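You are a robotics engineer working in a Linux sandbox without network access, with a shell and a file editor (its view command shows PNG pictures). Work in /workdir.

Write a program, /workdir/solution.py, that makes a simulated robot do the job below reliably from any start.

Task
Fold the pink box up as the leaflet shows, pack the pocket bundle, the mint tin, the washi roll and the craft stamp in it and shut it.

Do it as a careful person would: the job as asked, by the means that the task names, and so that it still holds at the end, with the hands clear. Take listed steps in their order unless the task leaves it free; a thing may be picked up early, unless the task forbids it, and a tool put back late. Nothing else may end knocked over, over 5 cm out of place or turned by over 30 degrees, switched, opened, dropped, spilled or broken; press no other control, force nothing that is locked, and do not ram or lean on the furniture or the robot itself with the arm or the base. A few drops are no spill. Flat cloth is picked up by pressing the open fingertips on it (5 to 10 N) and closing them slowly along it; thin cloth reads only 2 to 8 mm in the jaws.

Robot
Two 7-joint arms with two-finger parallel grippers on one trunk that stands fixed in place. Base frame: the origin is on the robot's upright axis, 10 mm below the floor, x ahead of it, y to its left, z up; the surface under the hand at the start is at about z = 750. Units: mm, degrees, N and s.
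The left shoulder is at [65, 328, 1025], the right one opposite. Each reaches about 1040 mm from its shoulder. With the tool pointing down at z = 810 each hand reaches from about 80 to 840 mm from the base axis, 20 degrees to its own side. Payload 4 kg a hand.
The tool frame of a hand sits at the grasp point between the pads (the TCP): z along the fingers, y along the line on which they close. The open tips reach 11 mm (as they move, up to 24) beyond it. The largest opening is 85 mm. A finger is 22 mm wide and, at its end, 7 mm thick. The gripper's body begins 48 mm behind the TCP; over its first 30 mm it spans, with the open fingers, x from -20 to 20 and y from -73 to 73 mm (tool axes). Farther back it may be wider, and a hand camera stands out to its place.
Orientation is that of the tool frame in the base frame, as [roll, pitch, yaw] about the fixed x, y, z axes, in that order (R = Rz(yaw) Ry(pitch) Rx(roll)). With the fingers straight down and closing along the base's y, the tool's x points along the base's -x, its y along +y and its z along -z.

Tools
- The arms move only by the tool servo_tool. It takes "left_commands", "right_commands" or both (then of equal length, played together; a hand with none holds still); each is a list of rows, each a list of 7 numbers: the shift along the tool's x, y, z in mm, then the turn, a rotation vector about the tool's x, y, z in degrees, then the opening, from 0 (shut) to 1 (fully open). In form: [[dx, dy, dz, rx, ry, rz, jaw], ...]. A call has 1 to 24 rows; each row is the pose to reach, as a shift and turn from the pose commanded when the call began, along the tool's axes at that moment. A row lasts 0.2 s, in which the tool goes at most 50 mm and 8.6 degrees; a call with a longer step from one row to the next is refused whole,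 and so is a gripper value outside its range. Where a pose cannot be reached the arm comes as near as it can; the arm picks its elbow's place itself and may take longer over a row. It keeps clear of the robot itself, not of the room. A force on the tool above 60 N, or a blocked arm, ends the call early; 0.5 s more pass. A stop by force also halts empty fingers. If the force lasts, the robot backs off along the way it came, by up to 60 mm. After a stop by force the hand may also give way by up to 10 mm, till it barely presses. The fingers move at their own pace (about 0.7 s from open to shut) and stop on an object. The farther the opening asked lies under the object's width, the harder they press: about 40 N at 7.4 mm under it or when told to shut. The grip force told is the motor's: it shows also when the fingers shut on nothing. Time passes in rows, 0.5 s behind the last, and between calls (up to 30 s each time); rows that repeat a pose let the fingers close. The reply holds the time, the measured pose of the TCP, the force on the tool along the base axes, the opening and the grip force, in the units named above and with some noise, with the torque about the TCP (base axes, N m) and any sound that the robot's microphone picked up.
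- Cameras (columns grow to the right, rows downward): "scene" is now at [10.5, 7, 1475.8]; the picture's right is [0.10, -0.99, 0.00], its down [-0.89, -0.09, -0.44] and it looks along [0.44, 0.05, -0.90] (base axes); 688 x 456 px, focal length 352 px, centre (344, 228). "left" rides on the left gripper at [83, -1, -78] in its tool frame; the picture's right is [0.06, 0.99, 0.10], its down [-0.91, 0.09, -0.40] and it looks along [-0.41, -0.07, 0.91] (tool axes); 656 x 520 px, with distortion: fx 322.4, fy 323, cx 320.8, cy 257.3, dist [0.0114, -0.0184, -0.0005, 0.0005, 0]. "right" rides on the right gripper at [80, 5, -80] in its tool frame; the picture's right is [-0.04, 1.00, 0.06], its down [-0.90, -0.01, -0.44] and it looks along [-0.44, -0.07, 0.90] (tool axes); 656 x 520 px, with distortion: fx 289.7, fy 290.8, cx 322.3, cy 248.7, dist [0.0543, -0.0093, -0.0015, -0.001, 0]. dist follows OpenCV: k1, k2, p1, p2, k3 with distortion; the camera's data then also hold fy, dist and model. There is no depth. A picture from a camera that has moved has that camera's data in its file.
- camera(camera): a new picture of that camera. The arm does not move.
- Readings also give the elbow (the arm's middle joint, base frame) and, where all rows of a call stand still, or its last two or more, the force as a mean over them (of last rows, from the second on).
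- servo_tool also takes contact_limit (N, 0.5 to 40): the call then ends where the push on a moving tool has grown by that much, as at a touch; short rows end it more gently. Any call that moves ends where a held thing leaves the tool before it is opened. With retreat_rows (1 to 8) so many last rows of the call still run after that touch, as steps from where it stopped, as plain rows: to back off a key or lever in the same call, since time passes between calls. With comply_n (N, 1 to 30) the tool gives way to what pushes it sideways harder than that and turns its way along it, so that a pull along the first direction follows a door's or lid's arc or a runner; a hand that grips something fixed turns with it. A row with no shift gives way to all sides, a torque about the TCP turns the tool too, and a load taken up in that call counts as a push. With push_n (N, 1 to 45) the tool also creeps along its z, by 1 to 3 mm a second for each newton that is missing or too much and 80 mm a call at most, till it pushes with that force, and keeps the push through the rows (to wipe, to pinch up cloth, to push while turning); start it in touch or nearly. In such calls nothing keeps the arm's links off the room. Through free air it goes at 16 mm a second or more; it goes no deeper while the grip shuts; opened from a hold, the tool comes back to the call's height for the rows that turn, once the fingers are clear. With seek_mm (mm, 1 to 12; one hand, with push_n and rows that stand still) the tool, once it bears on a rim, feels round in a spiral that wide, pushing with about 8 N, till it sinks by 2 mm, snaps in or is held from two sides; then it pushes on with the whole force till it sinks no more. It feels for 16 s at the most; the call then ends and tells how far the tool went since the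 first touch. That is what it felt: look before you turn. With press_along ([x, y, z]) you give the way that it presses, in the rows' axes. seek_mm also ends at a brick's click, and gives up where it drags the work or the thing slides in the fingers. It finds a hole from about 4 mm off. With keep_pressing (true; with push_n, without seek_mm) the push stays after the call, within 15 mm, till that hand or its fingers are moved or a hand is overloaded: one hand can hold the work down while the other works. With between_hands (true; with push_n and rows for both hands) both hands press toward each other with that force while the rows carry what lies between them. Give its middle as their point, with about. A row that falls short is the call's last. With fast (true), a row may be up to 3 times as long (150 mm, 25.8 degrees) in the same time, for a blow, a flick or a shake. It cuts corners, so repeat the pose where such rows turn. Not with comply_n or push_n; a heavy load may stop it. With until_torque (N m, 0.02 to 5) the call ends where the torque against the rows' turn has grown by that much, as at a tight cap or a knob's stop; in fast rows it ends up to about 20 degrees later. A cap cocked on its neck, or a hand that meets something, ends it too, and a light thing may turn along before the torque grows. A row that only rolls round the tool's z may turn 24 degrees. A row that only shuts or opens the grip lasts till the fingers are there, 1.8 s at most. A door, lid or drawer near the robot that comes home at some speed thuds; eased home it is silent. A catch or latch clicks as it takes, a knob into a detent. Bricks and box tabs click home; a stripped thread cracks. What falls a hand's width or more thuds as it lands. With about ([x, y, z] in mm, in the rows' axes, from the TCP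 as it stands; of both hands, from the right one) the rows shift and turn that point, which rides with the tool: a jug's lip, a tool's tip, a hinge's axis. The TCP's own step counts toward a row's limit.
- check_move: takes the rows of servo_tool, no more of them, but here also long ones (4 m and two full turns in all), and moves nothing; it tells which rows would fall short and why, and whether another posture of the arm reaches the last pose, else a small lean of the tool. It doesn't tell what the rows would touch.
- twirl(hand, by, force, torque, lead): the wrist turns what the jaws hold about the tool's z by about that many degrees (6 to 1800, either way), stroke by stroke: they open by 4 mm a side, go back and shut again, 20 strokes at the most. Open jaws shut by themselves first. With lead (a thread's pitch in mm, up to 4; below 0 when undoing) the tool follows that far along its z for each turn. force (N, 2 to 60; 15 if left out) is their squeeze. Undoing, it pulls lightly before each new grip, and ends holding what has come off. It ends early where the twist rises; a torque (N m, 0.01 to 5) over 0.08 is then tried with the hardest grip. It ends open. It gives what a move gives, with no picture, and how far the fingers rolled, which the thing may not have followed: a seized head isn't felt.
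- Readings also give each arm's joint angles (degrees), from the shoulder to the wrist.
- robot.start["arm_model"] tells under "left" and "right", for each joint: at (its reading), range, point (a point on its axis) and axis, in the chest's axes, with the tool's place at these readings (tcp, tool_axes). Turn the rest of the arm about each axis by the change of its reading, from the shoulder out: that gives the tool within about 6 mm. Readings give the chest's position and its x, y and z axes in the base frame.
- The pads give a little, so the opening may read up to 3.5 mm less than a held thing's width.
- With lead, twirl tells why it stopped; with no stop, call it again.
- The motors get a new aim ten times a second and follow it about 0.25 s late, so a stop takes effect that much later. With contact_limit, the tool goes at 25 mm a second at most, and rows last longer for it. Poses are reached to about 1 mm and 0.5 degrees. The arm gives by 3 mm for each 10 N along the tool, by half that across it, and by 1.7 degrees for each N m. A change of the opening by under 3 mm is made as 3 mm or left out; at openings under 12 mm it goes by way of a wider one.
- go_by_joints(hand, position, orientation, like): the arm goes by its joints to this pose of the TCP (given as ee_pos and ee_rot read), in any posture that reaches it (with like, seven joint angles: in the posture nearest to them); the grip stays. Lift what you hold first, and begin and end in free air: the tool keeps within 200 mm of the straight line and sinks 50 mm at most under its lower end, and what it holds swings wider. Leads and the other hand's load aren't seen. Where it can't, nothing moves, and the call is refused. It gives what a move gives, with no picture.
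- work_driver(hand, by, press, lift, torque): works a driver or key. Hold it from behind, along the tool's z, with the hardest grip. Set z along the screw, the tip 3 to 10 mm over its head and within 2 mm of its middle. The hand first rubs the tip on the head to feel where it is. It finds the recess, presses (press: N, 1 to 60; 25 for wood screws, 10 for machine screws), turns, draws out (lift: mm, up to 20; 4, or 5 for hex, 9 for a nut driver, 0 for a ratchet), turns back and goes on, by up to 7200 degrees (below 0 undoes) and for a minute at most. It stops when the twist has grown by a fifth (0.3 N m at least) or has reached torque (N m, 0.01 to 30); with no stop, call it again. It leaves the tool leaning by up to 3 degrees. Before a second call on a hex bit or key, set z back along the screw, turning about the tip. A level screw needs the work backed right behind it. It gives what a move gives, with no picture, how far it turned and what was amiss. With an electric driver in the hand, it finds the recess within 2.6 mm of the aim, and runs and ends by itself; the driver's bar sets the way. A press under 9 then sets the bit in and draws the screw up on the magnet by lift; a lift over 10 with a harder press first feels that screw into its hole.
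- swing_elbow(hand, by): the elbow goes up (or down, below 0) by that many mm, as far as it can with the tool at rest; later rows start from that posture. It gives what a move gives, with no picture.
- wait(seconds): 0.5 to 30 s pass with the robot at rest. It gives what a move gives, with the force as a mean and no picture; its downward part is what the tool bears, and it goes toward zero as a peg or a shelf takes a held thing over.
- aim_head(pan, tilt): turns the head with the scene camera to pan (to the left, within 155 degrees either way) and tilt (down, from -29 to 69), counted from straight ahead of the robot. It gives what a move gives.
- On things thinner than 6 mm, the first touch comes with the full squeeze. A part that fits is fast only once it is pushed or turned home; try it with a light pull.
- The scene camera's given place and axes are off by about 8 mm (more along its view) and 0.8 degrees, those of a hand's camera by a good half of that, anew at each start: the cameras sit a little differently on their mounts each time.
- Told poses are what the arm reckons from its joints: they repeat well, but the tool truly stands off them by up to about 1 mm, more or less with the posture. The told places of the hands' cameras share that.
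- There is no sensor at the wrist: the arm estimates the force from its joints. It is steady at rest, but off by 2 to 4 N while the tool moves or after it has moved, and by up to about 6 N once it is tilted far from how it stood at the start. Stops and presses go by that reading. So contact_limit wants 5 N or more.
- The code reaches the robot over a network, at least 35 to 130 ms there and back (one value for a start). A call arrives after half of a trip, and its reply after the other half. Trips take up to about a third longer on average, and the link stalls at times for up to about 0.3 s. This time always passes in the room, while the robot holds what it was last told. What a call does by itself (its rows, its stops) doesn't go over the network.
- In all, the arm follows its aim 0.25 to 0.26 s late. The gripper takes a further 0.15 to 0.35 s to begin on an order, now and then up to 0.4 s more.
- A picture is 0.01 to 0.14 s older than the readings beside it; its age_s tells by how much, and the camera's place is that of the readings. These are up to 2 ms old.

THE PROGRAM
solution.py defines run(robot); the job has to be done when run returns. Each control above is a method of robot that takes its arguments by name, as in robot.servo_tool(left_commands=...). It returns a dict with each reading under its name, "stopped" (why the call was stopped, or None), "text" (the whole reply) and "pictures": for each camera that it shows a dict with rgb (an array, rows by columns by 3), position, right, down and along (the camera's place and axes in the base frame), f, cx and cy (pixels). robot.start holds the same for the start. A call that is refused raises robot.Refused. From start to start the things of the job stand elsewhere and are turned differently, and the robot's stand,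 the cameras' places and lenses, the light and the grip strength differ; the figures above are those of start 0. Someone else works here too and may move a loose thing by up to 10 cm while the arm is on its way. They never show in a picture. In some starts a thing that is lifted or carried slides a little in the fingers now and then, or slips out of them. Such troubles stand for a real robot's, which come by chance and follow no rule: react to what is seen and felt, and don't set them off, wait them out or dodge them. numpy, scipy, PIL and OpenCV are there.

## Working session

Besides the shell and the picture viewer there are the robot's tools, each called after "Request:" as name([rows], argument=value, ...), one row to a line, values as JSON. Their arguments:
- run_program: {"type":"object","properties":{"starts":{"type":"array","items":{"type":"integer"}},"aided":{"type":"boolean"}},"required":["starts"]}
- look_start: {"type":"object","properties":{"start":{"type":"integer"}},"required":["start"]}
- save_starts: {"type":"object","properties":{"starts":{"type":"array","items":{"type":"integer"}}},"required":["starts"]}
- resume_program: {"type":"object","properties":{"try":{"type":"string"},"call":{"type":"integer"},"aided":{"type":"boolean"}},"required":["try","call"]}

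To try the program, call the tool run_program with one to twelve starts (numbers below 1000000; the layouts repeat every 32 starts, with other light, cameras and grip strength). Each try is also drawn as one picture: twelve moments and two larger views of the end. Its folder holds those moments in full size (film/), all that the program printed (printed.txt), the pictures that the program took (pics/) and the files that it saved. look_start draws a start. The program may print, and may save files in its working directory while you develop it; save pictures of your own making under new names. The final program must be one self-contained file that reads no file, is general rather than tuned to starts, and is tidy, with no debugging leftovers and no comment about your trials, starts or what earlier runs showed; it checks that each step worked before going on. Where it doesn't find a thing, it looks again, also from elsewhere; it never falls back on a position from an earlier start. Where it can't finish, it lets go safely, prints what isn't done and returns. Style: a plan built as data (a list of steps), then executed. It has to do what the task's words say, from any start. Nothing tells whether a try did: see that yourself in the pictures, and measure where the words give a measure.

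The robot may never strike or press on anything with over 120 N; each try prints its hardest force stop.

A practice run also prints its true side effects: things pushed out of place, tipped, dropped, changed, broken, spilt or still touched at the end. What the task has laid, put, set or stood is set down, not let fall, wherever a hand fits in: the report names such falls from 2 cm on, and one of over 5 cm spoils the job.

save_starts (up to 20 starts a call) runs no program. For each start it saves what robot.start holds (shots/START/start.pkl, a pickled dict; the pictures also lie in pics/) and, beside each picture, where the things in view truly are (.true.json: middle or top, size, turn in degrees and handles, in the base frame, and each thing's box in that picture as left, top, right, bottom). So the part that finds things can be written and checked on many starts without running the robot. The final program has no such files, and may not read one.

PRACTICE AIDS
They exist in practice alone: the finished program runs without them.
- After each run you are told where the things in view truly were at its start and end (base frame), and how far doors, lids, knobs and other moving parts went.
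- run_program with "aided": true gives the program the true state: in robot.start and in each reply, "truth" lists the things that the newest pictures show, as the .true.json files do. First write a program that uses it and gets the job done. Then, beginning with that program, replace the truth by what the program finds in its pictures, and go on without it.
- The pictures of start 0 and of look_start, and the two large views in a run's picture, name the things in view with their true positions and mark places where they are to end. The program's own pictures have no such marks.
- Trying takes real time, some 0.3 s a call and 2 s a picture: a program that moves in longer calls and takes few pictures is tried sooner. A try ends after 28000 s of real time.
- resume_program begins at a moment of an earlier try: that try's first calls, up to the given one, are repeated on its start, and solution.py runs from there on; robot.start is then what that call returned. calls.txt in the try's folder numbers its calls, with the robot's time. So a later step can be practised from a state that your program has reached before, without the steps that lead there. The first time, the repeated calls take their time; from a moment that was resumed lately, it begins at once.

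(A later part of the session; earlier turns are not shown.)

```bash
cd /workdir && cat src/3_view.py src/4_table.py
```

```text
# ---------------------------------------------------------------- pictures

MOUNT_SLACK = {'scene': (8, 8, 12, 0.8, 0.8, 0.8), **dict.fromkeys(HANDS, (4, 4, 6, 0.5, 0.5, 0.5))}


def blur(image, sigma):
    return cv2.GaussianBlur(image.astype(np.float32), (0, 0), sigma)


def robot_balls(arms, camera):
    """Centres and radii of balls that cover what this camera may see of the robot."""
    balls = []
    for hand in HANDS:
        tcp, axes = arms.pose(hand)
        gap = arms.gap(hand)
        parts = [(0, side * out, up, radius) for side in (-1, 1) for out, up, radius in (
            (gap / 2 + 3, 8, 17), (gap / 2 + 8, 28, 20), (gap / 2 + 18, 50, 24), (gap / 4 + 30, 72, 28),
            (45, 92, 30), (10, 85, 30))] + [(0, 0, 125, 47)]
        if hand != camera:
            parts += [(83, 0, 104, 38), (55, 0, 200, 58)] + [(0, 0, up, 54) for up in (170, 215, 260)]
            joints = arms.joints(hand)[0]
            for a, b in ((1, 3), (3, 5)):
                balls += [(*centre, 68) for centre in np.linspace(joints[a], joints[b], 8)]
        balls += [(*(tcp + axes @ (x, y, tip_reach(gap) - up)), radius) for x, y, up, radius in parts]
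    return np.array(balls)


class View:
    """A picture with its camera. The mount is the camera's error: a shift and a turn in its own axes."""

    def __init__(self, camera, picture, balls, mount):
        self.camera = camera
        self.picture = picture
        self.balls = balls
        self.colour = np.log(blur(picture['rgb'], 0.7) + 8)
        self.pink = self.colour @ np.float32([0.5, -1.5, 1])
        self.red = self.colour[..., 0] - self.colour[..., 1]
        self.remount(mount)

    def remount(self, mount):
        told = np.array([self.picture[axis] for axis in ('right', 'down', 'along')], float).T
        self.position = vec(*self.picture['position']) + told @ mount[:3]
        self.axes = told @ turn(mount[3:])

    def project(self, points):
        lens = self.picture
        local = (points - self.position) @ self.axes
        x, y = (local[..., k] / np.maximum(local[..., 2], 1) for k in (0, 1))
        k1, k2, p1, p2, k3 = lens.get('dist', np.zeros(5))
        r2 = np.minimum(x * x + y * y, 3)
        radial = 1 + r2 * (k1 + r2 * (k2 + r2 * k3))
        u = x * radial + 2 * p1 * x * y + p2 * (r2 + 2 * x * x)
        v = y * radial + 2 * p2 * x * y + p1 * (r2 + 2 * y * y)
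        return np.stack([u * lens['f'] + lens['cx'], v * lens.get('fy', lens['f']) + lens['cy']], -1)

    @staticmethod
    def sample(image, pixels):
        return cv2.remap(image, pixels.astype(np.float32), None, cv2.INTER_LINEAR, borderMode=cv2.BORDER_REPLICATE)

    def sees(self, points):
        """Which points lie in the picture and not behind the robot."""
        pixels = self.project(points)
        seen = ((pixels > 5) & (pixels < np.array(self.pink.shape[::-1]) - 6)).all(-1)
        rays, depth = unit(points - self.position), norm(points - self.position)
        for *centre, radius in self.balls:
            to_ball = centre - self.position
            along = rays @ to_ball
            seen &= (to_ball @ to_ball - along ** 2 > radius ** 2) | (along < 0) | (along > depth + radius)
        return seen

    def on_level(self, points, height):
        """Where the rays through these points meet a level plane."""
        rays = points - self.position
        return self.position + rays * ((height - self.position[2]) / np.minimum(rays[..., 2], -1))[..., None]


class Map:
    """A view redrawn from straight above, on a level square. Rows run along x, columns along y."""

    def __init__(self, view, centre, radius, step):
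        self.view, self.step = view, step
        ticks = np.arange(-radius, radius + step / 2, step)
        self.points = centre + ticks[:, None, None] * X + ticks[None, :, None] * Y
        pixels = view.project(self.points)
        self.colour = view.sample(view.colour, pixels)
        self.pink = view.sample(view.pink, pixels)
        self.seen = view.sees(self.points)

    def covered_by(self, box):
        mask = np.zeros(self.pink.shape, np.uint8)
        for name, (axes, shift) in box.frames().items():
            corners = np.insert(PANELS[name].outline, 2, CARD, 1) @ axes.T + shift
            cells = (self.view.on_level(corners, self.points[0, 0, 2]) - self.points[0, 0]) / self.step
            cv2.fillPoly(mask, [np.int32(np.round(cells[:, 1::-1]))], 1)
        return mask > 0

    def grown(self, mask, by):
        return cv2.distanceTransform(np.uint8(~mask), cv2.DIST_L2, 5) <= by / self.step


# ---------------------------------------------------------------- seeing the box

def within(outline, points):
    """Which points lie inside a convex outline."""
    edges = np.roll(outline, -1, 0) - outline
    offsets = points[:, None, :2] - outline
    sides = edges[:, 0] * offsets[..., 1] - edges[:, 1] * offsets[..., 0]
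    return (sides >= 0).all(1) | (sides <= 0).all(1)


def mark_rims(spacing=6):
    """Points along the rims of all panels: panel, place, outward direction, and whether the rim is a cut."""
    marks = []
    for index, panel in enumerate(PANELS.values()):
        joined = [other for name, other in PANELS.items()
                  if name == panel.parent or PANELS.get(other.parent) is panel]
        for a, b in zip(panel.outline, np.roll(panel.outline, -1, 0)):
            out = unit(vec(b[1] - a[1], a[0] - b[0]))
            out *= np.sign(out @ (a - panel.outline.mean(0)))
            for point in np.linspace(a, b, max(3, int(norm(b - a) / spacing) + 1))[1:-1]:
                if point[1] > 175 and 24 < abs(point[0]) < 66:
                    continue          # the inner wall's tabs
                cut = not any(within(other.outline, (point + out)[None])[0] for other in joined)
                marks.append((index, (*point, CARD / 2), (*out, 0), cut))
    return [np.array(column) for column in zip(*marks)]


RIM_PANEL, RIM_POINT, RIM_OUT, RIM_CUT = mark_rims()
Matches = namedtuple('Matches', 'view panel point pixel across strength slack')


def stacked_frames(box):
    return [np.array(part) for part in zip(*box.frames().values())]


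def card_depth(frames, eye, points):
    """How far the rays from the eye through these points go before they meet card."""
    rays, depth = unit(points - eye), np.full(len(points), np.inf)
    for panel, axes, shift in zip(PANELS.values(), *frames):
        start, along = (eye - shift) @ axes, rays @ axes
        distance = (CARD / 2 - start[2]) / np.where(abs(along[:, 2]) < 1e-6, 1e-6, along[:, 2])
        hit = (distance > 0) & within(panel.outline, start + along * distance[:, None])
        depth = np.where(hit, np.minimum(depth, distance), depth)
    return depth


def match_rims(view, box, reach, chosen=slice(None)):
    """Looks for the box's rims within reach (mm) of where they should show.

    Against the table a rim is a drop in pink or red; against more card, a cut is a grey stripe.
    """
    frames = stacked_frames(box)
    panel, flat = RIM_PANEL[chosen], RIM_POINT[chosen]
    axes = frames[0][panel]
    point = np.einsum('nij,nj->ni', axes, flat) + frames[1][panel]
    out, face = np.einsum('nij,nj->ni', axes, RIM_OUT[chosen]), axes[:, :, 2]
    ray, depth = unit(point - view.position), norm(point - view.position)
    along = np.cross(face, out)
    aside = unit(np.cross(ray, along))
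    aside *= np.where((aside * out).sum(1) < 0, -1, 1)[:, None]
    pixel = view.project(point)
    across = unit(view.project(point + along) - pixel)[:, ::-1] * (1, -1)
    scale = ((view.project(point + aside) - pixel) * across).sum(1)
    across, scale = across * np.sign(scale)[:, None], np.maximum(abs(scale), 0.05)

    facing = -(ray * out).sum(1)
    stripe = CARD * np.maximum(facing, 0) * scale * RIM_CUT[chosen]
    probe = aside * ((stripe + 2.5) / scale)[:, None]
    before, inner, outer, beyond = card_depth(
        frames, view.position, np.vstack([point + k * probe for k in (0, -1, 1, 2.2)])).reshape(4, -1)
    on_card = np.isfinite(outer)
    usable = ((before > depth - 4) & np.isfinite(inner) & view.sees(point) & (abs((ray * along).sum(1)) < 0.9)
              & np.where(on_card, (stripe > 0.7) & (outer > depth + 12), np.isinf(beyond)))
    if not usable.any():
        return None
    # The drop shows at the face toward the camera, or a little way into the rim where that is in view.
    toward = -np.sign((ray * face).sum(1))
    lift = toward * np.select([on_card, facing < 0, RIM_CUT[chosen]], [0, 1.5, 0.6], -1.5)
    pixel, flat = view.project(point + face * lift[:, None]), flat + Z * lift[:, None]
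    panel, flat, pixel, across, scale, stripe, on_card = (
        part[usable] for part in (panel, flat, pixel, across, scale, stripe, on_card))

    step = np.maximum(0.5, stripe / 4)
    limit = np.minimum((reach * scale + 1) / step, 60)
    ticks = np.arange(-int(limit.max()) - 9, int(limit.max()) + 10)
    line = pixel[:, None] + (across * step[:, None])[:, None] * ticks[:, None]
    pink, red = view.sample(view.pink, line), view.sample(view.red, line)
    drop = np.hypot(*[np.minimum(np.gradient(cv2.GaussianBlur(profile, (19, 1), 3), axis=1), 0)
                      for profile in (pink, red)])
    red = cv2.GaussianBlur(red, (7, 1), 1)
    dip = np.minimum(np.roll(red, 6, 1), np.roll(red, -6, 1)) - red
    response = np.where(on_card[:, None], dip / np.clip(0.06 * stripe, 0.07, 0.22)[:, None], drop / 0.018)
    best = np.argmax(np.where(abs(ticks) <= limit[:, None], response, -np.inf), 1)
    left, peak, right = (response[np.arange(len(best)), best + k] for k in (-1, 0, 1))
    offset = ticks[best] + np.clip((right - left) / np.maximum(4 * peak - 2 * left - 2 * right, 1e-6), -1, 1)
    return Matches(view, panel, flat, pixel + across * (offset * step)[:, None], across,
                   np.clip(peak, 0, 1), 0.5 + 0.6 * scale)


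def match_all(views, box, reach, chosen=slice(None)):
    return [m for m in (match_rims(view, box, reach, chosen) for view in views) if m is not None]


def agreement(views, box, chosen=slice(None)):
    """For each rim point in view, how well (0 to 1) the pictures bear it out."""
    return np.concatenate([m.strength for m in match_all(views, box, 1, chosen)] + [[]])


def support(views, box):
    """The share of the box's rims that the pictures bear out."""
    strengths = agreement(views, box)
    return strengths.sum() / (len(strengths) + 5)


def rims_of(name):
    """Which rim points belong to a panel or to the panels that hang on it."""
    def hangs(other):
        return other is not None and (other == name or hangs(PANELS[other].parent))

    return np.array([hangs(other) for other in PANELS])[RIM_PANEL]


def scan_hinge(views, box, name, angles):
    """The box with this panel at the angle that the pictures bear out best."""
    rims = rims_of(name)
    return max((box.folded({name: angle}) for angle in angles),
               key=lambda trial: (agreement(views, trial, rims) - 0.4).sum())


def fit_box(views, box, loose=(), reaches=(10, 4, 2), mounts=None, height_slack=0.0):
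    """Fits the box's place and its loose panels to the rims; with mounts, also those cameras."""
    cameras = list(mounts or ())
    slack = vec(30, 30, height_slack, 10, *[8] * len(loose), *[s for name in cameras for s in MOUNT_SLACK[name]])
    first = 4 + len(loose)
    state = np.zeros(len(slack))
    state[first:] = vec(*[value for name in cameras for value in mounts[name]]) / slack[first:]

    def apply(state):
        change = state * slack
        for name, mount in zip(cameras, change[first:].reshape(-1, 6)):
            mounts[name] = mount
        for view in views:
            if view.camera in cameras:
                view.remount(mounts[view.camera])
        angles = {name: box.angles[name] + more for name, more in zip(loose, change[4:])}
        return Box(box.origin + change[:3], box.yaw + change[3], {**box.angles, **angles})

    def misses(state, matches):
        axes, shift = stacked_frames(apply(state))
        parts = [3 * state]
        for m in matches:
            shown = m.view.project(np.einsum('nij,nj->ni', axes[m.panel], m.point) + shift[m.panel])
            miss = ((shown - m.pixel) * m.across).sum(1) / m.slack * (m.strength > 0.6)
            parts.append(np.sign(miss) * np.sqrt(np.log1p(miss ** 2)))
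        return np.concatenate(parts)

    for reach in reaches:
        matches = match_all(views, apply(state), reach)
        state = least_squares(misses, state, args=(matches,), max_nfev=15, ftol=1e-4).x
    return apply(state)


def search_box(view, box, radius, yaws):
    """The place and yaw at which the box's silhouette covers the pink in the picture best."""
    chart = Map(view, box.origin, radius + 330, 4)
    table = np.median(chart.pink[chart.seen & (norm(chart.points - box.origin) < 400)])
    pink = np.where(chart.seen, np.clip(chart.pink - table, 0, 0.5), np.float32(0.15))
    margin = radius // 4
    best, found = -np.inf, box
    for yaw in box.yaw + np.asarray(yaws):
        inside = chart.covered_by(Box(box.origin, yaw, box.angles))
        around = chart.grown(inside, 25) & ~inside
        stencil = np.float32(inside / inside.sum() - around / around.sum())[margin:-margin, margin:-margin]
        _, score, _, (column, row) = cv2.minMaxLoc(cv2.matchTemplate(pink, stencil, cv2.TM_CCORR))
        if score > best:
            best, found = score, Box(box.origin + 4 * vec(row - margin, column - margin, 0), yaw, box.angles)
    return found


# ---------------------------------------------------------------- seeing the table and the things

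# The inset is how far the clearest outline (the stamp's printed frame) lies inside the rim.
Kind = namedtuple('Kind', 'cue round length width inset least_support')
KINDS = {
    'pocket bundle': Kind('green', False, 59, 45.5, 0, 0.44),
    'mint tin': Kind('green', True, 49.5, 49.5, 0, 0.55),
    'washi roll': Kind('yellow', True, 44, 44, 0, 0.55),
    'craft stamp': Kind('print', False, 50, 28, 2, 0.52),
}
THING_HEIGHT = 19.0
STENCIL = 44                  # half the side of a square that holds any of them
Thing = namedtuple('Thing', 'name centre yaw length width support')
Table = namedtuple('Table', 'edge yaw behind')


def tint(chart, near):
    """Greenness and yellowness of each cell, counted from the table's colour in the near cells."""
    chroma = chart.colour[..., 1:2] - chart.colour[..., ::2]
    return chroma - np.median(chroma[near & chart.seen], 0)


def ink(chart):
    """How much (0 to 1) each cell looks like a thin dark line."""
    grey = blur(chart.colour.mean(-1), 2 / chart.step)
    return np.clip((blur(grey, 5 / chart.step) - grey - 0.03) / 0.1, 0, 1)


def foreign(chart, box, ahead):
    """The wide areas ahead of the table's edge that are neither table nor box, such as the leaflet."""
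    card = chart.covered_by(box)
    differs = (norm(blur(tint(chart, chart.grown(card, 90) & ~card), 3 / chart.step)) > 0.09) | (ink(chart) > 0.1)
    differs &= ahead & chart.seen & ~chart.grown(card, 12)
    _, labels, stats, _ = cv2.connectedComponentsWithStats(np.uint8(chart.grown(differs, 3)))
    wide = differs & (stats[:, 2:4].max(1) * chart.step > 240)[labels]
    return ~chart.grown(~chart.grown(wide, 100), 97)


def survey_table(view, box):
    """A point on the table's front edge, the yaw of that edge, and the outline of what stands behind."""
    chart = Map(view, box.origin, 450, 2.5)
    valid = chart.seen & ~chart.grown(chart.covered_by(box), 12)
    slope = np.clip(norm(np.gradient(chart.colour, axis=0)) / 0.12, 0, 1)
    layers = np.float32(np.dstack([slope * valid, valid]))
    size, lines = len(slope), []
    for yaw in span(-20, 20, 0.4):
        shear = np.tan(np.radians(yaw))
        summed = cv2.warpAffine(layers, np.float32([[1, 0, 0], [shear, 1, -shear * (size // 2)]]),
                                (size, size)).sum(1)[:size // 2 - 15]
        lines += [(score, row, yaw) for row, score in enumerate(summed[:, 0] / (summed[:, 1] + 20))]
    good = 0.7 * max(lines)[0]
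    nearest = max(row for score, row, _ in lines if score > good)
    _, row, yaw = max(line for line in lines if line[1] > nearest - 6)
    behind = foreign(chart, box, chart.points[..., 0] > box.origin[0])
    return Table(chart.points[row, size // 2], yaw, chart.points[behind])


def on_table(table, points):
    return (points - table.edge) @ turn(table.yaw * Z)[:, 0] > 12


def cue_maps(chart, near):
    """How strongly each cell looks like the middle of a green, a yellow or a printed thing."""
    green, yellow = np.moveaxis(tint(chart, near), -1, 0)
    green = np.clip((green - 0.15) / 0.2, 0, 1)
    yellow = np.clip((yellow - 0.1) / 0.4, 0, 1) * (1 - green)
    return {'green': green, 'yellow': yellow, 'print': ink(chart)}


def spot_things(view, box, table, names):
    """Rough places of these things on the table, as pairs of cue and point, the likeliest first."""
    chart = Map(view, box.origin + vec(0, 200, THING_HEIGHT / 2), 550, 2.5)
    card = chart.covered_by(box)
    ahead = on_table(table, chart.points)
    free = ahead & ~chart.grown(card, 7) & ~chart.grown(foreign(chart, box, ahead) | ~chart.seen, 12)
    cues = cue_maps(chart, chart.grown(card, 90) & ~card)
    spots = []
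    for cue in (kind.cue for name, kind in KINDS.items() if name in names):
        blob = blur(cues[cue] * free, 13 / chart.step)
        (xx, xy), (_, yy) = (np.gradient(part) for part in np.gradient(blob))
        roundness = -(xx + yy) - np.hypot(xx - yy, 2 * xy)
        cell = np.unravel_index(np.argmax(roundness * free), blob.shape)
        if blob[cell] > 0.08:
            spots.append((cue, chart.points[cell]))
            free &= norm(chart.points - chart.points[cell]) > 42
    return spots


def outline(kind, yaw, length, width):
    """Points round a shape's middle, and the outward directions there."""
    if kind.round:
        angles = np.arange(0, 360, 3)
        normals = np.column_stack([cos(angles), sin(angles)])
        return normals * length / 2, normals
    normals = np.repeat([(1, 0), (-1, 0), (0, 1), (0, -1)], 30, 0)
    points = (normals + normals[:, ::-1] * np.tile(np.linspace(-0.93, 0.93, 30), 4)[:, None]) * (length, width) / 2
    axes = turn(yaw * Z)[:2, :2]
    return points @ axes.T, normals @ axes.T


def distance_to(thing, points):
    """How far points lie outside a thing, seen from above."""
    local = ((points - thing.centre) @ turn(thing.yaw * Z))[..., :2]
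    if thing.name in KINDS and KINDS[thing.name].round:
        return norm(local) - thing.length / 2
    beyond = abs(local) - (thing.length / 2, thing.width / 2)
    return norm(np.maximum(beyond, 0)) + np.minimum(beyond.max(-1), 0)


def sharp_edges(chart):
    """For each cell the doubled direction of the edge there, of length 0 (none, or a soft shadow) to 1."""
    layers = chart.colour @ np.float32([[1, 1, 1], [4, -4, 0], [0, 3, -3]]).T / 3
    along_x, along_y = np.gradient(blur(layers, 0.6) - blur(layers, 2), axis=(0, 1))
    xx, xy, yy = (blur((a * b).sum(-1), 0.8) for a, b in ((along_x, along_x), (along_x, along_y), (along_y, along_y)))
    energy = xx + yy
    floor = 0.3 * blur(energy, 2.5) + 4 * np.median(energy[chart.seen])
    return np.float32(np.dstack([xx - yy, 2 * xy]) * (chart.seen / (energy + floor))[..., None])


def match_outline(chart, edges, like, scales, yaws, likely):
    """The place, yaw and size at which a thing's outline lies best on the edges, among the likely cells."""
    kind, inner = KINDS[like.name], (slice(STENCIL, -STENCIL),) * 2
    best = like._replace(support=0)
    for length, width in np.outer(scales, (like.length, like.width)):
        for yaw in [0] if kind.round else yaws:
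            points, normals = outline(kind, yaw, length - 2 * kind.inset, width - 2 * kind.inset)
            stencil = np.zeros((2 * STENCIL + 1, 2 * STENCIL + 1, 2), np.float32)
            np.add.at(stencil, tuple(np.round(points + STENCIL).astype(int).T),
                      np.column_stack([normals ** 2 @ (1, -1), 2 * normals.prod(1)]) / len(points))
            scores = cv2.matchTemplate(edges, stencil, cv2.TM_CCORR) * likely[inner]
            _, score, _, (column, row) = cv2.minMaxLoc(scores)
            if score > best.support:
                best = Thing(like.name, chart.points[inner][row, column], yaw, length, width, score)
    return best


def see_things(view, box, table, place):
    """The things that a close picture shows within 130 mm of a place."""
    chart = Map(view, vec(*place[:2], box.origin[2] + THING_HEIGHT), 130 + STENCIL, 1)
    edges, free = sharp_edges(chart), on_table(table, chart.points)
    cues = cue_maps(chart, free & ~chart.covered_by(box))
    green, printed = (blur(cues[cue] * chart.seen, 14) > 0.09 for cue in ('green', 'print'))
    ring = cv2.circle(np.zeros((35, 35)), (17, 17), 16, 1, 2)
    yellow = cv2.filter2D(chart.colour @ (0, 1, -1), -1, ring / ring.sum()) > 0.38
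    things = {}
    # The tin's lid may glare white, so it is known by its shape.
    for name, likely in (('washi roll', yellow), ('mint tin', ~yellow), ('pocket bundle', green),
                         ('craft stamp', printed & ~green)):
        kind = KINDS[name]
        like = Thing(name, place, 0, kind.length, kind.width, 0)
        thing = match_outline(chart, edges, like, span(0.92, 1.08, 0.041), range(0, 180, 4), free & likely)
        if thing.support > kind.least_support:
            things[name] = thing
            free &= distance_to(thing, chart.points) > 3
    return things


def still_there(view, thing):
    """Whether a thing lies where it was seen."""
    chart = Map(view, thing.centre, 4 + STENCIL, 1)
    return match_outline(chart, sharp_edges(chart), thing, (0.98, 1, 1.03), thing.yaw + span(-4, 4, 2),
                         chart.seen).support > 0.42
```

```bash
cd /workdir && cat src/5_job.py
```

```text
# ---------------------------------------------------------------- looking, holding and sliding

PARK = vec(380, 370, 1070)
CROSSING = 72                 # height of the fingertips that takes a held thing over the walls


class Job:
    """The robot with all that it has found out so far."""

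    def __init__(self, robot):
        self.robot = robot
        self.box = Box((480, -150, 745))
        self.arms = Arms(robot, self.box)
        self.mounts = {camera: np.zeros(6) for camera in MOUNT_SLACK}
        self.views = []
        self.loose = []               # panels that may have left the table
        self.table = None
        self.spots = []               # rough places of things, from the head's camera
        self.things = {}              # things as a hand's camera last saw them
        self.unpacked = list(KINDS)
        self.pinned = None

    def view(self, camera):
        picture = self.robot.camera(camera=camera)['pictures'][camera]
        return View(camera, picture, robot_balls(self.arms, camera), self.mounts[camera])

    def believe(self, box):
        self.box.origin, self.box.yaw, self.box.angles = box.origin, box.yaw, box.angles

    def expect(self, angles):
        """Notes about where a stroke has left these panels."""
        self.box.angles.update(angles)
        self.loose += [name for name in angles if name not in self.loose]

    def fix(self, *panels):
        """Notes that these panels are locked square."""
        self.box.angles.update(dict.fromkeys(panels, 90))
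        self.loose = [name for name in self.loose if name not in panels]

    def look(self, *panels, cameras=('scene', 'left', 'right')):
        """Brings the box's place and folds up to date. The named panels may stand at any angle."""
        self.expect({name: self.box.angles[name] for name in panels})
        self.views = views = [self.view(camera) for camera in cameras]

        def settle(box):
            box = fit_box(views, box, self.loose, (12, 5))
            for name in panels:
                box = scan_hinge(views, box, name, span(-30 if 'ear' in name else 0, 126, 3))
            return fit_box(views, box, self.loose, (5, 2))

        box = settle(self.box)
        if support(views, box) < 0.75:
            moved = settle(search_box(views[0], self.box, 160, range(-60, 61, 3)))
            if support(views, moved) > support(views, box) + 0.1:
                box = moved
        if support(views, box) < 0.55:
            raise Failed("the box isn't seen")
        self.believe(box)
        return [box.angles[name] for name in panels]

    def survey(self):
        """With both hands out of the way, looks over the box, the table and the things on it."""
        self.pinned = None
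        self.arms.go_both(*[self.arms.way_up(hand, 130) + [Way(self.box.from_base(PARK * (1, side, 1)),
                                                               down(-self.box.yaw))]
                            for hand, side in HANDS.items()])
        self.look(cameras=('scene',))
        self.table = survey_table(self.views[0], self.box)
        self.spots = spot_things(self.views[0], self.box, self.table, self.unpacked)

    def stand_by(self, hand, y=None, height=110):
        """Takes a hand off the work to its own side."""
        if self.pinned and self.pinned[0] == hand:
            self.pinned = None
        y = 240 * HANDS[hand] if y is None else y
        self.arms.hop(hand, (np.clip(self.arms.tip(hand)[0], -40, 40), y, height))

    def hover(self, hand, spot, axes, gap=0):
        """Brings a hand over a spot of the box, and follows the box if it has moved meanwhile."""
        for _ in range(3):
            self.arms.hop(hand, spot, axes, CROSSING, gap)
            self.look(cameras=('scene', hand))
            if norm((self.arms.tip(hand) - spot)[:2]) < 15:
                break
        self.arms.go(hand, Way(spot, axes))

    def pin(self, hand, x, y, axes, force, pull=(0, 0)):
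        """Presses the card to the table with shut fingers, already pulling against the other hand's push."""
        arms, spot = self.arms, vec(x, y, CARD)
        if self.pinned == (hand, x, y) and arms.force(hand)[2] > force / 2:
            return
        if norm(arms.tip(OTHER[hand]) - spot) < 230 or self.pinned and self.pinned[0] != hand:
            self.stand_by(OTHER[hand], y - 210 * HANDS[hand])
        self.pinned = None
        self.hover(hand, spot + 80 * Z, axes)
        arms.go(hand, Way(spot + 7 * Z, stride=25), Way(spot, stride=4),
                Way(spot, force=-0.6 * force * Z, stride=5), Way(spot, force=(*pull, -force), stride=5))
        if abs(arms.tip(hand)[2] - CARD) > 5 or arms.force(hand)[2] < force / 2:
            raise Failed("the card isn't pinned")
        self.pinned = hand, x, y

    def check_pin(self):
        hand, x, y = self.pinned
        if norm(self.arms.tip(hand)[:2] - (x, y)) > 12:
            raise Failed('the box slid under the pinning hand')

    def let_go(self):
        """Puts back what is being carried and lifts both hands off the work, as far as that goes."""
        arms, self.pinned = self.arms, None
        for hand in sorted(HANDS, key=lambda hand: arms.force(hand)[2]):
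            try:
                if hand == 'left' and arms.carrying:
                    origin, arms.carrying = arms.carrying, None
                    if arms.grips(hand):
                        arms.hop(hand, origin.tip + 20 * Z, origin.axes, CROSSING, gap=None)
                        arms.go(hand, origin, stride=4, contact_limit=8)
                if arms.gap(hand) > 1.5:
                    arms.go(hand, Way(gap=min(WIDEST, arms.gap(hand) + 10), rows=5))
                arms.rise(hand, 130)
            except (Failed, self.robot.Refused) as trouble:
                print(f'lifting the {hand} hand: {trouble}')


def park_arms(job):
    """Both arms go elbow-up, out of the head's view of the table."""
    arms = job.arms
    for hand, side in HANDS.items():
        park = PARK * (1, side, 1)
        try:
            arms.go(hand, job.box.from_base(park))
        except Failed:
            pass                      # the way by the joints gets round a joint's end
        arms.unwind(hand, park)
    job.robot.aim_head(pan=-8, tilt=55)


def find_blank(job):
    for pan, tilt in ((-25, 50), (15, 50), (-8, 42), (-8, 55)):
        job.views = [job.view('scene')]
        box = fit_box(job.views, search_box(job.views[0], job.box, 400, range(-180, 180, 4)), height_slack=10)
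        if agreement(job.views, box).sum() > 110:
            job.believe(box)
            return job.survey()
        job.robot.aim_head(pan=pan, tilt=tilt)
    raise Failed("the flat box isn't seen")


def work_place(job, side, y_work, y_front, y_best, room_near, room_far):
    """Where the box should lie, and whether it lies well enough already.

    The fingers need table beside the near panel and room before the leaflet beside the far one,
    both at y_work; where not both fit, the given side comes first. The things stay beyond y_front.
    """
    box, table = job.box, job.table
    frame = Box(box.origin, table.yaw)
    goal = frame.from_base((450, y_best, box.origin[2]))
    things = frame.from_base(np.reshape([point for _, point in job.spots], (-1, 3)))
    leftmost = things[things[:, 1] > 0, 1].min(initial=np.inf) - 34 - y_front
    goal[1] = min(goal[1], leftmost - 5)
    edge = frame.from_base(table.edge)[0]
    behind = frame.from_base(table.behind)
    low = edge + room_near
    high = behind[abs(behind[:, 1] - goal[1] - y_work) < 90, 0].min(initial=1000) - room_far
    if high - low < 16:
        low = low if side == 'near' else max(high - 16, edge + 90)
        high = low + 16
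    margin = min((high - low) / 2, 14)
    goal[0] = np.clip(goal[0], low + margin, high - margin)
    good = (low < -y_work * sin(box.yaw - table.yaw) < high and abs(goal[0]) < 30
            and leftmost > -8 and abs(goal[1]) < 25 and abs(box.yaw - table.yaw) < 5)
    return Box(frame.to_base(goal), table.yaw), good


def touch_card(job, hand, x, y):
    """Lowers the shut fingers on flat card and so learns the table's height."""
    arms = job.arms
    arms.hop(hand, (x, y, 28))
    if not arms.go(hand, (x, y, -30), stride=3, contact_limit=7):
        raise Failed("the card isn't felt")
    for _ in range(5):
        arms.go(hand, Way((x, y, arms.tip(hand)[2]), force=-9 * Z, rows=3))
        if arms.force(hand)[2] > 4:
            job.box.origin[2] += arms.tip(hand)[2] - CARD
            return
    raise Failed("the card isn't felt")


def slide_blank(job, side):
    """Drags the blank under a fingertip of each hand to where both can work on it."""
    arms, box = job.arms, job.box
    for _ in range(7):
        goal, good = work_place(job, side, 0, 210, -90, 150, 212)
        if good:
            return
        # The fingers slip a little on the card, so they go farther than it should.
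        swing, shift = 1.15 * np.clip(goal.yaw - box.yaw, -50, 50), 1.1 * box.from_base(goal.origin)
        grips = {'left': (vec(-30, 155, CARD), down(0, -10, 18)),
                 'right': (vec(np.clip(swing, -30, 40), -170, CARD), down())}
        touch_card(job, 'right', *grips['right'][0][:2])
        arms.hop('left', grips['left'][0] + 7 * Z, grips['left'][1])
        strokes = []
        for grip, axes in grips.values():
            force = 4 * unit(turn(swing * Z) @ grip + shift - grip) - 10 * Z
            strokes.append([Way(grip, force=-10 * Z, rows=4)] + [
                Way(turn(part * swing * Z) @ grip + part * shift, turn(part * swing * Z) @ axes, force=force)
                for part in span(0, 1, 10 / (3 * abs(swing) + norm(shift)))])
        arms.go_both(*strokes)
        job.believe(Box((*goal.origin[:2], box.origin[2]), box.yaw + swing / 1.15, box.angles))
        job.survey()
    raise Failed("the blank doesn't follow the fingers")


def calibrate_cameras(job):
    """Finds the cameras' errors from pictures of the flat blank, with the table's height known by touch."""
    arms, views, heights = job.arms, [], []
    for hand, side in HANDS.items():
        touch_card(job, hand, 0, 50 * side)
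        heights.append(job.box.origin[2])
        for x, height, yaw in ((0, 90, 80), (0, 90, -80), (-50, 170, 0)):
            arms.hop(hand, (x, 50 * side, height), down(yaw * side))
            views.append(job.view(hand))
        arms.go(hand, job.box.from_base(PARK * (1, side, 1)))
    job.box.origin[2] = np.mean(heights)
    mounts = {camera: mount.copy() for camera, mount in job.mounts.items()}
    job.look(cameras=('scene',))
    scene, = job.views
    box = max((fit_box(views[2::3], Box(job.box.origin + 20 * way, job.box.yaw), reaches=(30, 15, 5))
               for way in (X, Y, -X, -Y)), key=lambda box: support(views, box))
    box = fit_box(views, box, reaches=(12, 6, 3, 2), mounts=mounts)
    mounts['scene'][:3] += (box.origin - job.box.origin) @ scene.axes
    box = fit_box(views + [scene], box, reaches=(10, 4, 2), mounts=mounts)
    if min(support([view], box) for view in views + [scene]) < 0.7:
        raise Failed("the cameras don't agree")
    job.mounts = mounts
    job.believe(box)
    job.survey()
```

```bash
cd /workdir && cat src/6_fold.py
```

```text
# ---------------------------------------------------------------- folding

def lift_edge(job, hand, hinge, out, length, axes, force, lift, top):
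    """Starts a flat panel: a fingertip pushes on its cut toward the hinge and rubs it upward."""
    arms = job.arms

    def at(reach, height=0.0):
        return hinge + out * (reach + FINGER) + height * Z

    arms.hop(hand, at(length + 6, 4), axes, 70)
    arms.go(hand, at(length + 5, -0.5), Way(at(length), force=-2 * Z), stride=4)
    felt = length
    for _ in range(4):
        arms.go(hand, Way(at(felt), force=-force * out - 2 * Z), stride=4)
        guess, felt = felt, (arms.tip(hand) - hinge) @ out - FINGER
        if guess - felt < 1.2:
            break
    if abs(felt - length) > 7:
        raise Failed("the card's edge isn't felt")
    ways = []
    for angle in span(0, top, 150 / length):
        along, normal = out * cos(angle) + Z * sin(angle), Z * cos(angle) - out * sin(angle)
        ways.append(Way(at(felt - length) + length * along, force=lift * min(1, angle / 14) * normal - force * along))
    arms.go(hand, *ways)
    arms.go(hand, at(length * cos(top) + 3, length * sin(top) + 5), at(length + 6, length * sin(top)), stride=12)


def fold_over(job, hand, hinge, out, length, axes, now, top, hold):
    """Pushes a started panel from outside over to the top angle, and lets it spring back."""
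    arms = job.arms

    def at(angle):
        if angle <= 90:
            reach, height = length * cos(angle), max(1.5, length * sin(angle) - 13)
        else:
            reach, height = (length - 13) * cos(angle), 1.5 + (length - 13) * sin(angle) - 1.5 * cos(angle)
        return hinge + out * (reach + 1.5 * sin(angle) + FINGER) + height * Z

    first = np.clip(now - 25, 15, 60)
    arms.hop(hand, at(first) + 7 * out + 0.5 * Z, axes, 70)
    arms.go(hand, *[Way(at(angle), force=-4 * out) for angle in span(first, 90, 7.5)],
            *[Way(at(angle), force=5.6 * (Z * cos(angle) - out * sin(angle))) for angle in span(90, top, 10)[1:]])
    arms.wait(hold)
    arms.go(hand, *[at(angle) for angle in span(top, 55, 20)])


Crease = namedtuple('Crease', 'least first hold force lift')
CREASES = {
    'side': Crease(84, 148, 10, 19, 4.5),
    'wing': Crease(91, 162, 4, 18, 4.7),
    'flap': Crease(64, 124, 2, 17, 5.3),      # stays springy: its rub keeps the lid shut
}


def crease(job, name, hand, y=0, lean=0):
    """Folds a side, a wing or the flap till it rests at its angle."""
    panel, want = PANELS[name], CREASES[name.split()[-1]]
    hinge, out = panel.hinge * (1, 1, 0) + y * Y, panel.out
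    axes = down(90 * out[1], 0, lean)
    top = None
    for attempt in range(7):
        job.arms.hop(hand, hinge + 25 * out + 90 * Z, axes)
        angle, = job.look(name)
        job.check_pin()
        if angle >= want.least:
            return
        if angle < 16:
            lift_edge(job, hand, hinge, out, panel.length, axes, want.force + min(attempt, 2) * 2, want.lift, 48)
            job.expect({name: 25})
        else:
            top = want.first if top is None else min(176, top + min(15, (want.least + 4 - angle) / 0.65))
            fold_over(job, hand, hinge, out, panel.length, axes, angle, top, want.hold)
            job.expect({name: 0.58 * top, **{ear: -15 for ear, p in PANELS.items() if p.parent == name}})
    raise Failed(f"the {name} doesn't stay up")


def fold_side(job, side):
    sign = SIDES[side]
    holder = 'left' if side == 'far' else 'right'
    job.pin(holder, -25 * sign, 35 * sign, down(0, -5 * sign, 20 * sign), 34, (8 * sign, 0))
    crease(job, side + ' side', OTHER[holder], -5 * sign)


def fold_ear(job, side, end):
    """Swings an ear in round its upright hinge, far enough to rest square.

    The hand leans away from the hinge, so that it pushes low on the ear and leaves the side standing.
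    """
    arms, name = job.arms, f'{side} {end} ear'
    sx, sy = SIDES[side], 1 if end == 'front' else -1
    hand = 'left' if end == 'front' else 'right'
    job.pin(OTHER[hand], 0, -40 * sy, down(0, 0, -20 * sy), 32)

    def along(angle):
        return vec(-sx * sin(angle), sy * cos(angle), 0)

    def at(angle, force=3.0):
        radius = np.interp(angle, (-45, -15, 0, 45, 90, 125, 146), (66, 52, 48, 41, 37, 42, 50))
        outside = along(angle - 90)
        nose = vec(81.5 * sx, 73.5 * sy, 8) + radius * along(angle) + (1.5 + FINGER * abs(cos(angle - 35))) * outside
        return Way(nose + 8 * along(35), force=-force * outside)

    axes = down(35 * sx * sy, *(31 * along(35) + 4 * along(-55))[:2])
    for top in (162, 169, 175, None):
        arms.hop(hand, (40 * sx - 20, 120 * sy, 90))
        angle, = job.look(name)
        job.check_pin()
        if angle > 85:
            return
        if top:
            first = np.clip(angle - 33, -50, 35)
            arms.hop(hand, at(first).tip, axes, 75)
            arms.go(hand, *map(at, span(first, top, 10)))
            arms.wait(3)
            arms.go(hand, *[at(angle, 0) for angle in span(top, 65, 20)])
            job.expect({name: 90})
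    raise Failed(f"the {name} doesn't stay in")


def raise_front_wall(job):
    """Starts the inner wall, stands the front wall up by pushing on it, and creases the wall's top."""
    arms, axes = job.arms, down(-90)
    job.pin('right', 0, -45, down(0, 0, -22), 36, (0, 5))
    for attempt in range(4):
        arms.hop('left', (12, 190, 110), axes)
        started, = job.look('inner wall')
        job.check_pin()
        if started > 11:
            break
        lift_edge(job, 'left', vec(12, 128.6, 0), Y, 50.8, axes, 17 + attempt * 2, 4.5, 54)
    else:
        raise Failed("the inner wall doesn't come off the table")

    def at(angle):
        radius = np.interp(angle, (0, 10, 30, 60), (101, 97, 87, 84))
        leaning = down(-90, 0, np.interp(angle, (0, 20, 50, 90), (0, 20, 20, 0)))
        corner = vec(12, 76.5 + radius * cos(angle) + 1.5 * sin(angle), 1 + radius * sin(angle))
        return Way(corner - FINGER * leaning[:, 0], leaning, force=-np.interp(angle, (0, 40), (4, 2)) * Y)

    arms.hop('left', (12, 196, 2), axes)
    arms.go('left', at(0)._replace(stride=4), *map(at, [*range(3, 20, 3), 22, 26, *range(30, 91, 5)]))
    arms.go('left', *[Way((0, y + FINGER, z), force=(0, -inward, -downward), rows=4) for y, z, inward, downward in (
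        (70, 72, 5, 2), (65, 63, 7, 6), (62, 57, 5, 14), (61, 52, 4, 25))], stride=3)
    arms.press('left', (0, -5, -36), 5)
    arms.go('left', (0, 73, 57), (0, 77, 70), (0, 86, 90), stride=6)
    arms.hop('left', (0, 170, 120), axes)
    job.expect({'front wall': 54, 'wall top': 45, 'inner wall': 27})
    if job.look('front wall', 'wall top')[0] < 35:
        raise Failed("the front wall doesn't stay up")


def roll_wall_over(job):
    """The left jaws roll the inner wall down over the ears and hold it, and the right hand presses its tabs home."""
    arms = job.arms
    job.pin('right', 0, -45, down(0, 0, -22), 36)

    def inner_finger_at(y, z, gap, lean, rows=4):
        axes = down(0, 0, lean)
        return Way(vec(42, y, z) - axes[:, 1] * gap / 2, axes, gap, rows=rows)

    def outer_finger_at(y, z, gap, lean):
        return inner_finger_at(y - gap * cos(lean), z + gap * sin(lean), gap, lean, 2)

    first = outer_finger_at(124, 30, 80, 50)
    arms.hop('left', first.tip, first.axes, 125, first.gap)
    arms.go('left', *[outer_finger_at(*pose) for pose in (
        (100, 36, 80, 50), (80, 43, 80, 50), (80, 43, 70, 50), (80, 43, 60, 50), (80, 43, 50, 50),
        (81, 43, 50, 35), (82, 43, 50, 18), (83, 42, 50, 0))], stride=6)
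    for pose in ((33, 31, 47, 0), (38, 22, 42, -4), (45, 16, 37, -8), (53, 13, 30, -8), (59, 13, 24, -8),
                 (64, 13, 19.5, -8), (68.3, 13, 15.5, -8), (70, 13, 9, -2.5)):
        arms.go('left', inner_finger_at(*pose))
        if arms.force('left')[2] > 25:
            raise Failed('the inner wall jams')
    job.pinned = None
    arms.hop('right', (-52, 73, 64), down(-90, -15, -8))
    arms.go('right', Way((-52, 73, 54), force=-20 * Z), stride=3)
    arms.press('right', -36 * Z, 3)
    arms.wait(8)
    arms.go('left', inner_finger_at(60, 15, 28, 0))
    job.stand_by('right', -130)
    arms.go('left', inner_finger_at(44, 18, 60, 0))
    arms.hop('left', (0, 140, 110), down(-90))
    job.expect({'front wall': 90, 'wall top': 85, 'inner wall': 95, 'near front ear': 90, 'far front ear': 90})
    if job.look('front wall')[0] < 82:
        raise Failed("the tabs haven't caught")
    job.fix('front wall', 'wall top', 'inner wall', 'near front ear', 'far front ear', 'near side', 'far side')


def slide_tray(job, side):
    """Cages the front wall between the left fingers and draws the lid into both hands' reach."""
    arms, box = job.arms, job.box
    for _ in range(5):
        job.survey()
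        goal, good = work_place(job, side, -200, 120, 20, 138, 200)
        if good:
            return
        grip = vec(0, 73, 27)
        job.hover('left', grip + 70 * Z, down(), 30)
        arms.go('left', Way(grip, stride=25), Way(grip, gap=13, rows=4))
        arms.go('left', Way(box.from_base(goal.to_base(grip)), down(goal.yaw - box.yaw), rows=4), stride=10)
        arms.go('left', Way(gap=30, rows=4))
        job.believe(Box(goal.origin, goal.yaw, box.angles))
    raise Failed("the box doesn't follow the fingers")


def fold_wing(job, side):
    sign = SIDES[side]
    holder = 'left' if side == 'far' else 'right'
    job.pin(holder, -27 * sign, -205 + 25 * sign, down(0, -4 - 4 * sign, 23 * sign), 26, (7 * sign, 0))
    crease(job, side + ' wing', OTHER[holder], -5, 10 if side == 'near' else 0)


def fold_flap(job):
    job.pin('left', 0, -175, down(0, 0, 25), 26, (0, -7))
    crease(job, 'flap', 'right')


LID_LOOKOUT = (-20, -300, 170)


def on_lid(x, along, inward, wall, lid):
    """The point so far along the lid and inside it, with the back wall and the lid folded by these angles."""
    slope = wall + lid
    return PANELS['back wall'].hinge + vec(x, -49.1 * cos(wall) - along * cos(slope) + inward * sin(slope),
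                                           49.1 * sin(wall) + along * sin(slope) + inward * cos(slope))


def behind_lid(wall, lid, force=1.2, backing=1):
    """A right fingertip against the lid's outside. As the lid comes over, the other one stands behind the wall."""
    slope = wall + lid
    yaw, lean, gap, along = (np.interp(slope, (30, 70, 100, 125, 145, 180), values) for values in (
        (-90, -90, 0, 0, 0, 0), (48, 43, 43, 43, 43, 8), (0, 0, 0, 76, 76, 76), (108, 108, 95, 72, 70.4, 77.4)))
    axes = down(yaw, 0, -lean)
    normal = vec(0, sin(slope), cos(slope))
    finger = on_lid(0, along, -1.5 - abs(normal @ axes) @ (FINGER, 3.5, 0), wall, lid)
    return Way(finger + axes[:, 1] * (gap / 2 + 3.5), axes, gap, force * normal + backing * min(1, lid / 40) * Y)


def raise_back_wall(job):
    """Lifts the lid by a wing, then pushes it from below till the back wall is creased."""
    arms = job.arms
    job.pin('left', 0, 15, down(90, 0, 18), 22)
    sign = -1 if job.box.origin[0] > 450 else 1

    def at_wing(wall, x=77, gap=0, rows=1):
        return Way(on_lid(sign * x, 58, 20, wall, 0), down(-90, 0, wall - 42), gap, rows=rows)

    for _ in range(5):
        arms.hop('right', LID_LOOKOUT)
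        wall, = job.look('back wall')
        job.check_pin()
        if wall > 36:
            return
        if wall < 14:
            arms.go('right', Way(on_lid(sign * 85, 110, 70, wall, 0), down(-90, 0, wall - 42), 50),
                    at_wing(wall, 85, 50, 4), at_wing(wall, 81, 20, 3), at_wing(wall, rows=6))
            arms.go('right', *map(at_wing, span(wall, 52, 4)))
            arms.wait(3)
            arms.go('right', *map(at_wing, span(52, 22, 7)), at_wing(22, 82, 50, 5),
                    Way(on_lid(sign * 82, 70, 70, 22, 0), stride=20))
            job.expect({'back wall': 21})
        else:
            arms.go('right', Way((0, -295, 50), down(-90, 0, -45)), behind_lid(14, 0, 0)._replace(stride=15))
            arms.go('right', *[behind_lid(angle, 0) for angle in span(14, 90, 5)],
                    *[behind_lid(90, angle) for angle in (5, 10, 15)])
            arms.wait(8)
            arms.go('right', *[behind_lid(angle, 0, 0) for angle in span(90, 30, 8)], (0, -290, 90))
            job.expect({'back wall': 43})
            job.box.angles['lid'] = 3
    raise Failed("the back wall doesn't stay up")


def swing_lid_in(job):
    """The right hand swings the lid over while the left stops the box and then guides the flap inside."""
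    arms, axes = job.arms, down(90, 0, 17)
    corner = FINGER * axes[:, 0]

    def on_flap(lid, flap):
        return Way(on_lid(0, 144.8 + 19 * cos(flap), 19 * sin(flap), 90, lid) + corner, force=-4 * Y)

    job.pinned = None
    arms.hop('right', LID_LOOKOUT, height=210)
    arms.hop('left', vec(0, 90, 100) + corner, axes)
    job.look('back wall', 'lid')
    arms.go('left', vec(0, 90, 100) + corner, vec(0, 90, 42) + corner, Way(vec(0, 78, 42) + corner, stride=5))
    arms.go('right', Way((0, -295, 60), down(-90, 0, -45)), behind_lid(22, 0, 0)._replace(stride=20))
    arms.go('right', *[behind_lid(angle, 0) for angle in span(22, 90, 5)],
            *[behind_lid(90, angle, 2) for angle in span(0, 58, 2.5)])
    job.expect({'back wall': 52, 'lid': 45})
    arms.go('left', (0, 102, 42), (0, 102, 110))
    for flap in (114, 120, 126):
        arms.go_both([on_flap(58, 58), on_flap(58, flap)._replace(stride=4)], [behind_lid(90, 58, 3, 2)])
        angles = span(58, 78, 2)
        arms.go_both([on_flap(angle, flap) for angle in angles], [behind_lid(90, angle, 3, 3) for angle in angles])
        if arms.force('right')[2] < 12:
            arms.go('left', (0, 105, 66), (0, 105, 85))
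            arms.go('right', *[behind_lid(90, angle, 5) for angle in span(78, 88, 2)])
            return
        arms.go_both([on_flap(58, flap)._replace(rows=6)], [behind_lid(90, angle) for angle in span(78, 58, 4)])
    raise Failed("the flap doesn't go in")


def lid_print(job):
    return Map(job.view('right'), job.box.to_base((0, -5, RIM)), 52, 1).pink


def shut_lid(job):
    """Holds the lid flush with the front wall till its creases have set, and sees that its print stays put."""
    arms, flush = job.arms, vec(0, 68, RIM)
    swing_lid_in(job)
    for attempt in range(3):
        arms.hop('left', flush + 16 * Z, down(90, 0, 4), 85)
        arms.go('left', Way(flush, force=-14 * Z), stride=3)
        if arms.tip('left')[2] > RIM + 4:
            raise Failed("the lid doesn't go down")
        if attempt == 0:
            arms.go('right', behind_lid(90, 78, 0, -8))
        arms.hop('right', (-50, -150, 115))
        arms.wait(30 if attempt else 15)
        held = lid_print(job)
        arms.go('left', Way(flush + 8 * Z, stride=2), (0, 150, 120))
        arms.wait(10)
        likeness = cv2.matchTemplate(lid_print(job), held[12:-12, 12:-12], cv2.TM_CCOEFF_NORMED)
        if likeness[10:15, 10:15].max() > likeness.max() - 0.05:
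            views = [job.view(camera) for camera in MOUNT_SLACK]
            if support(views, fit_box(views, job.box.folded({'back wall': 88, 'lid': 92, 'flap': 88}))) > 0.85:
                return
            break
    raise Failed("the lid doesn't stay shut")
```

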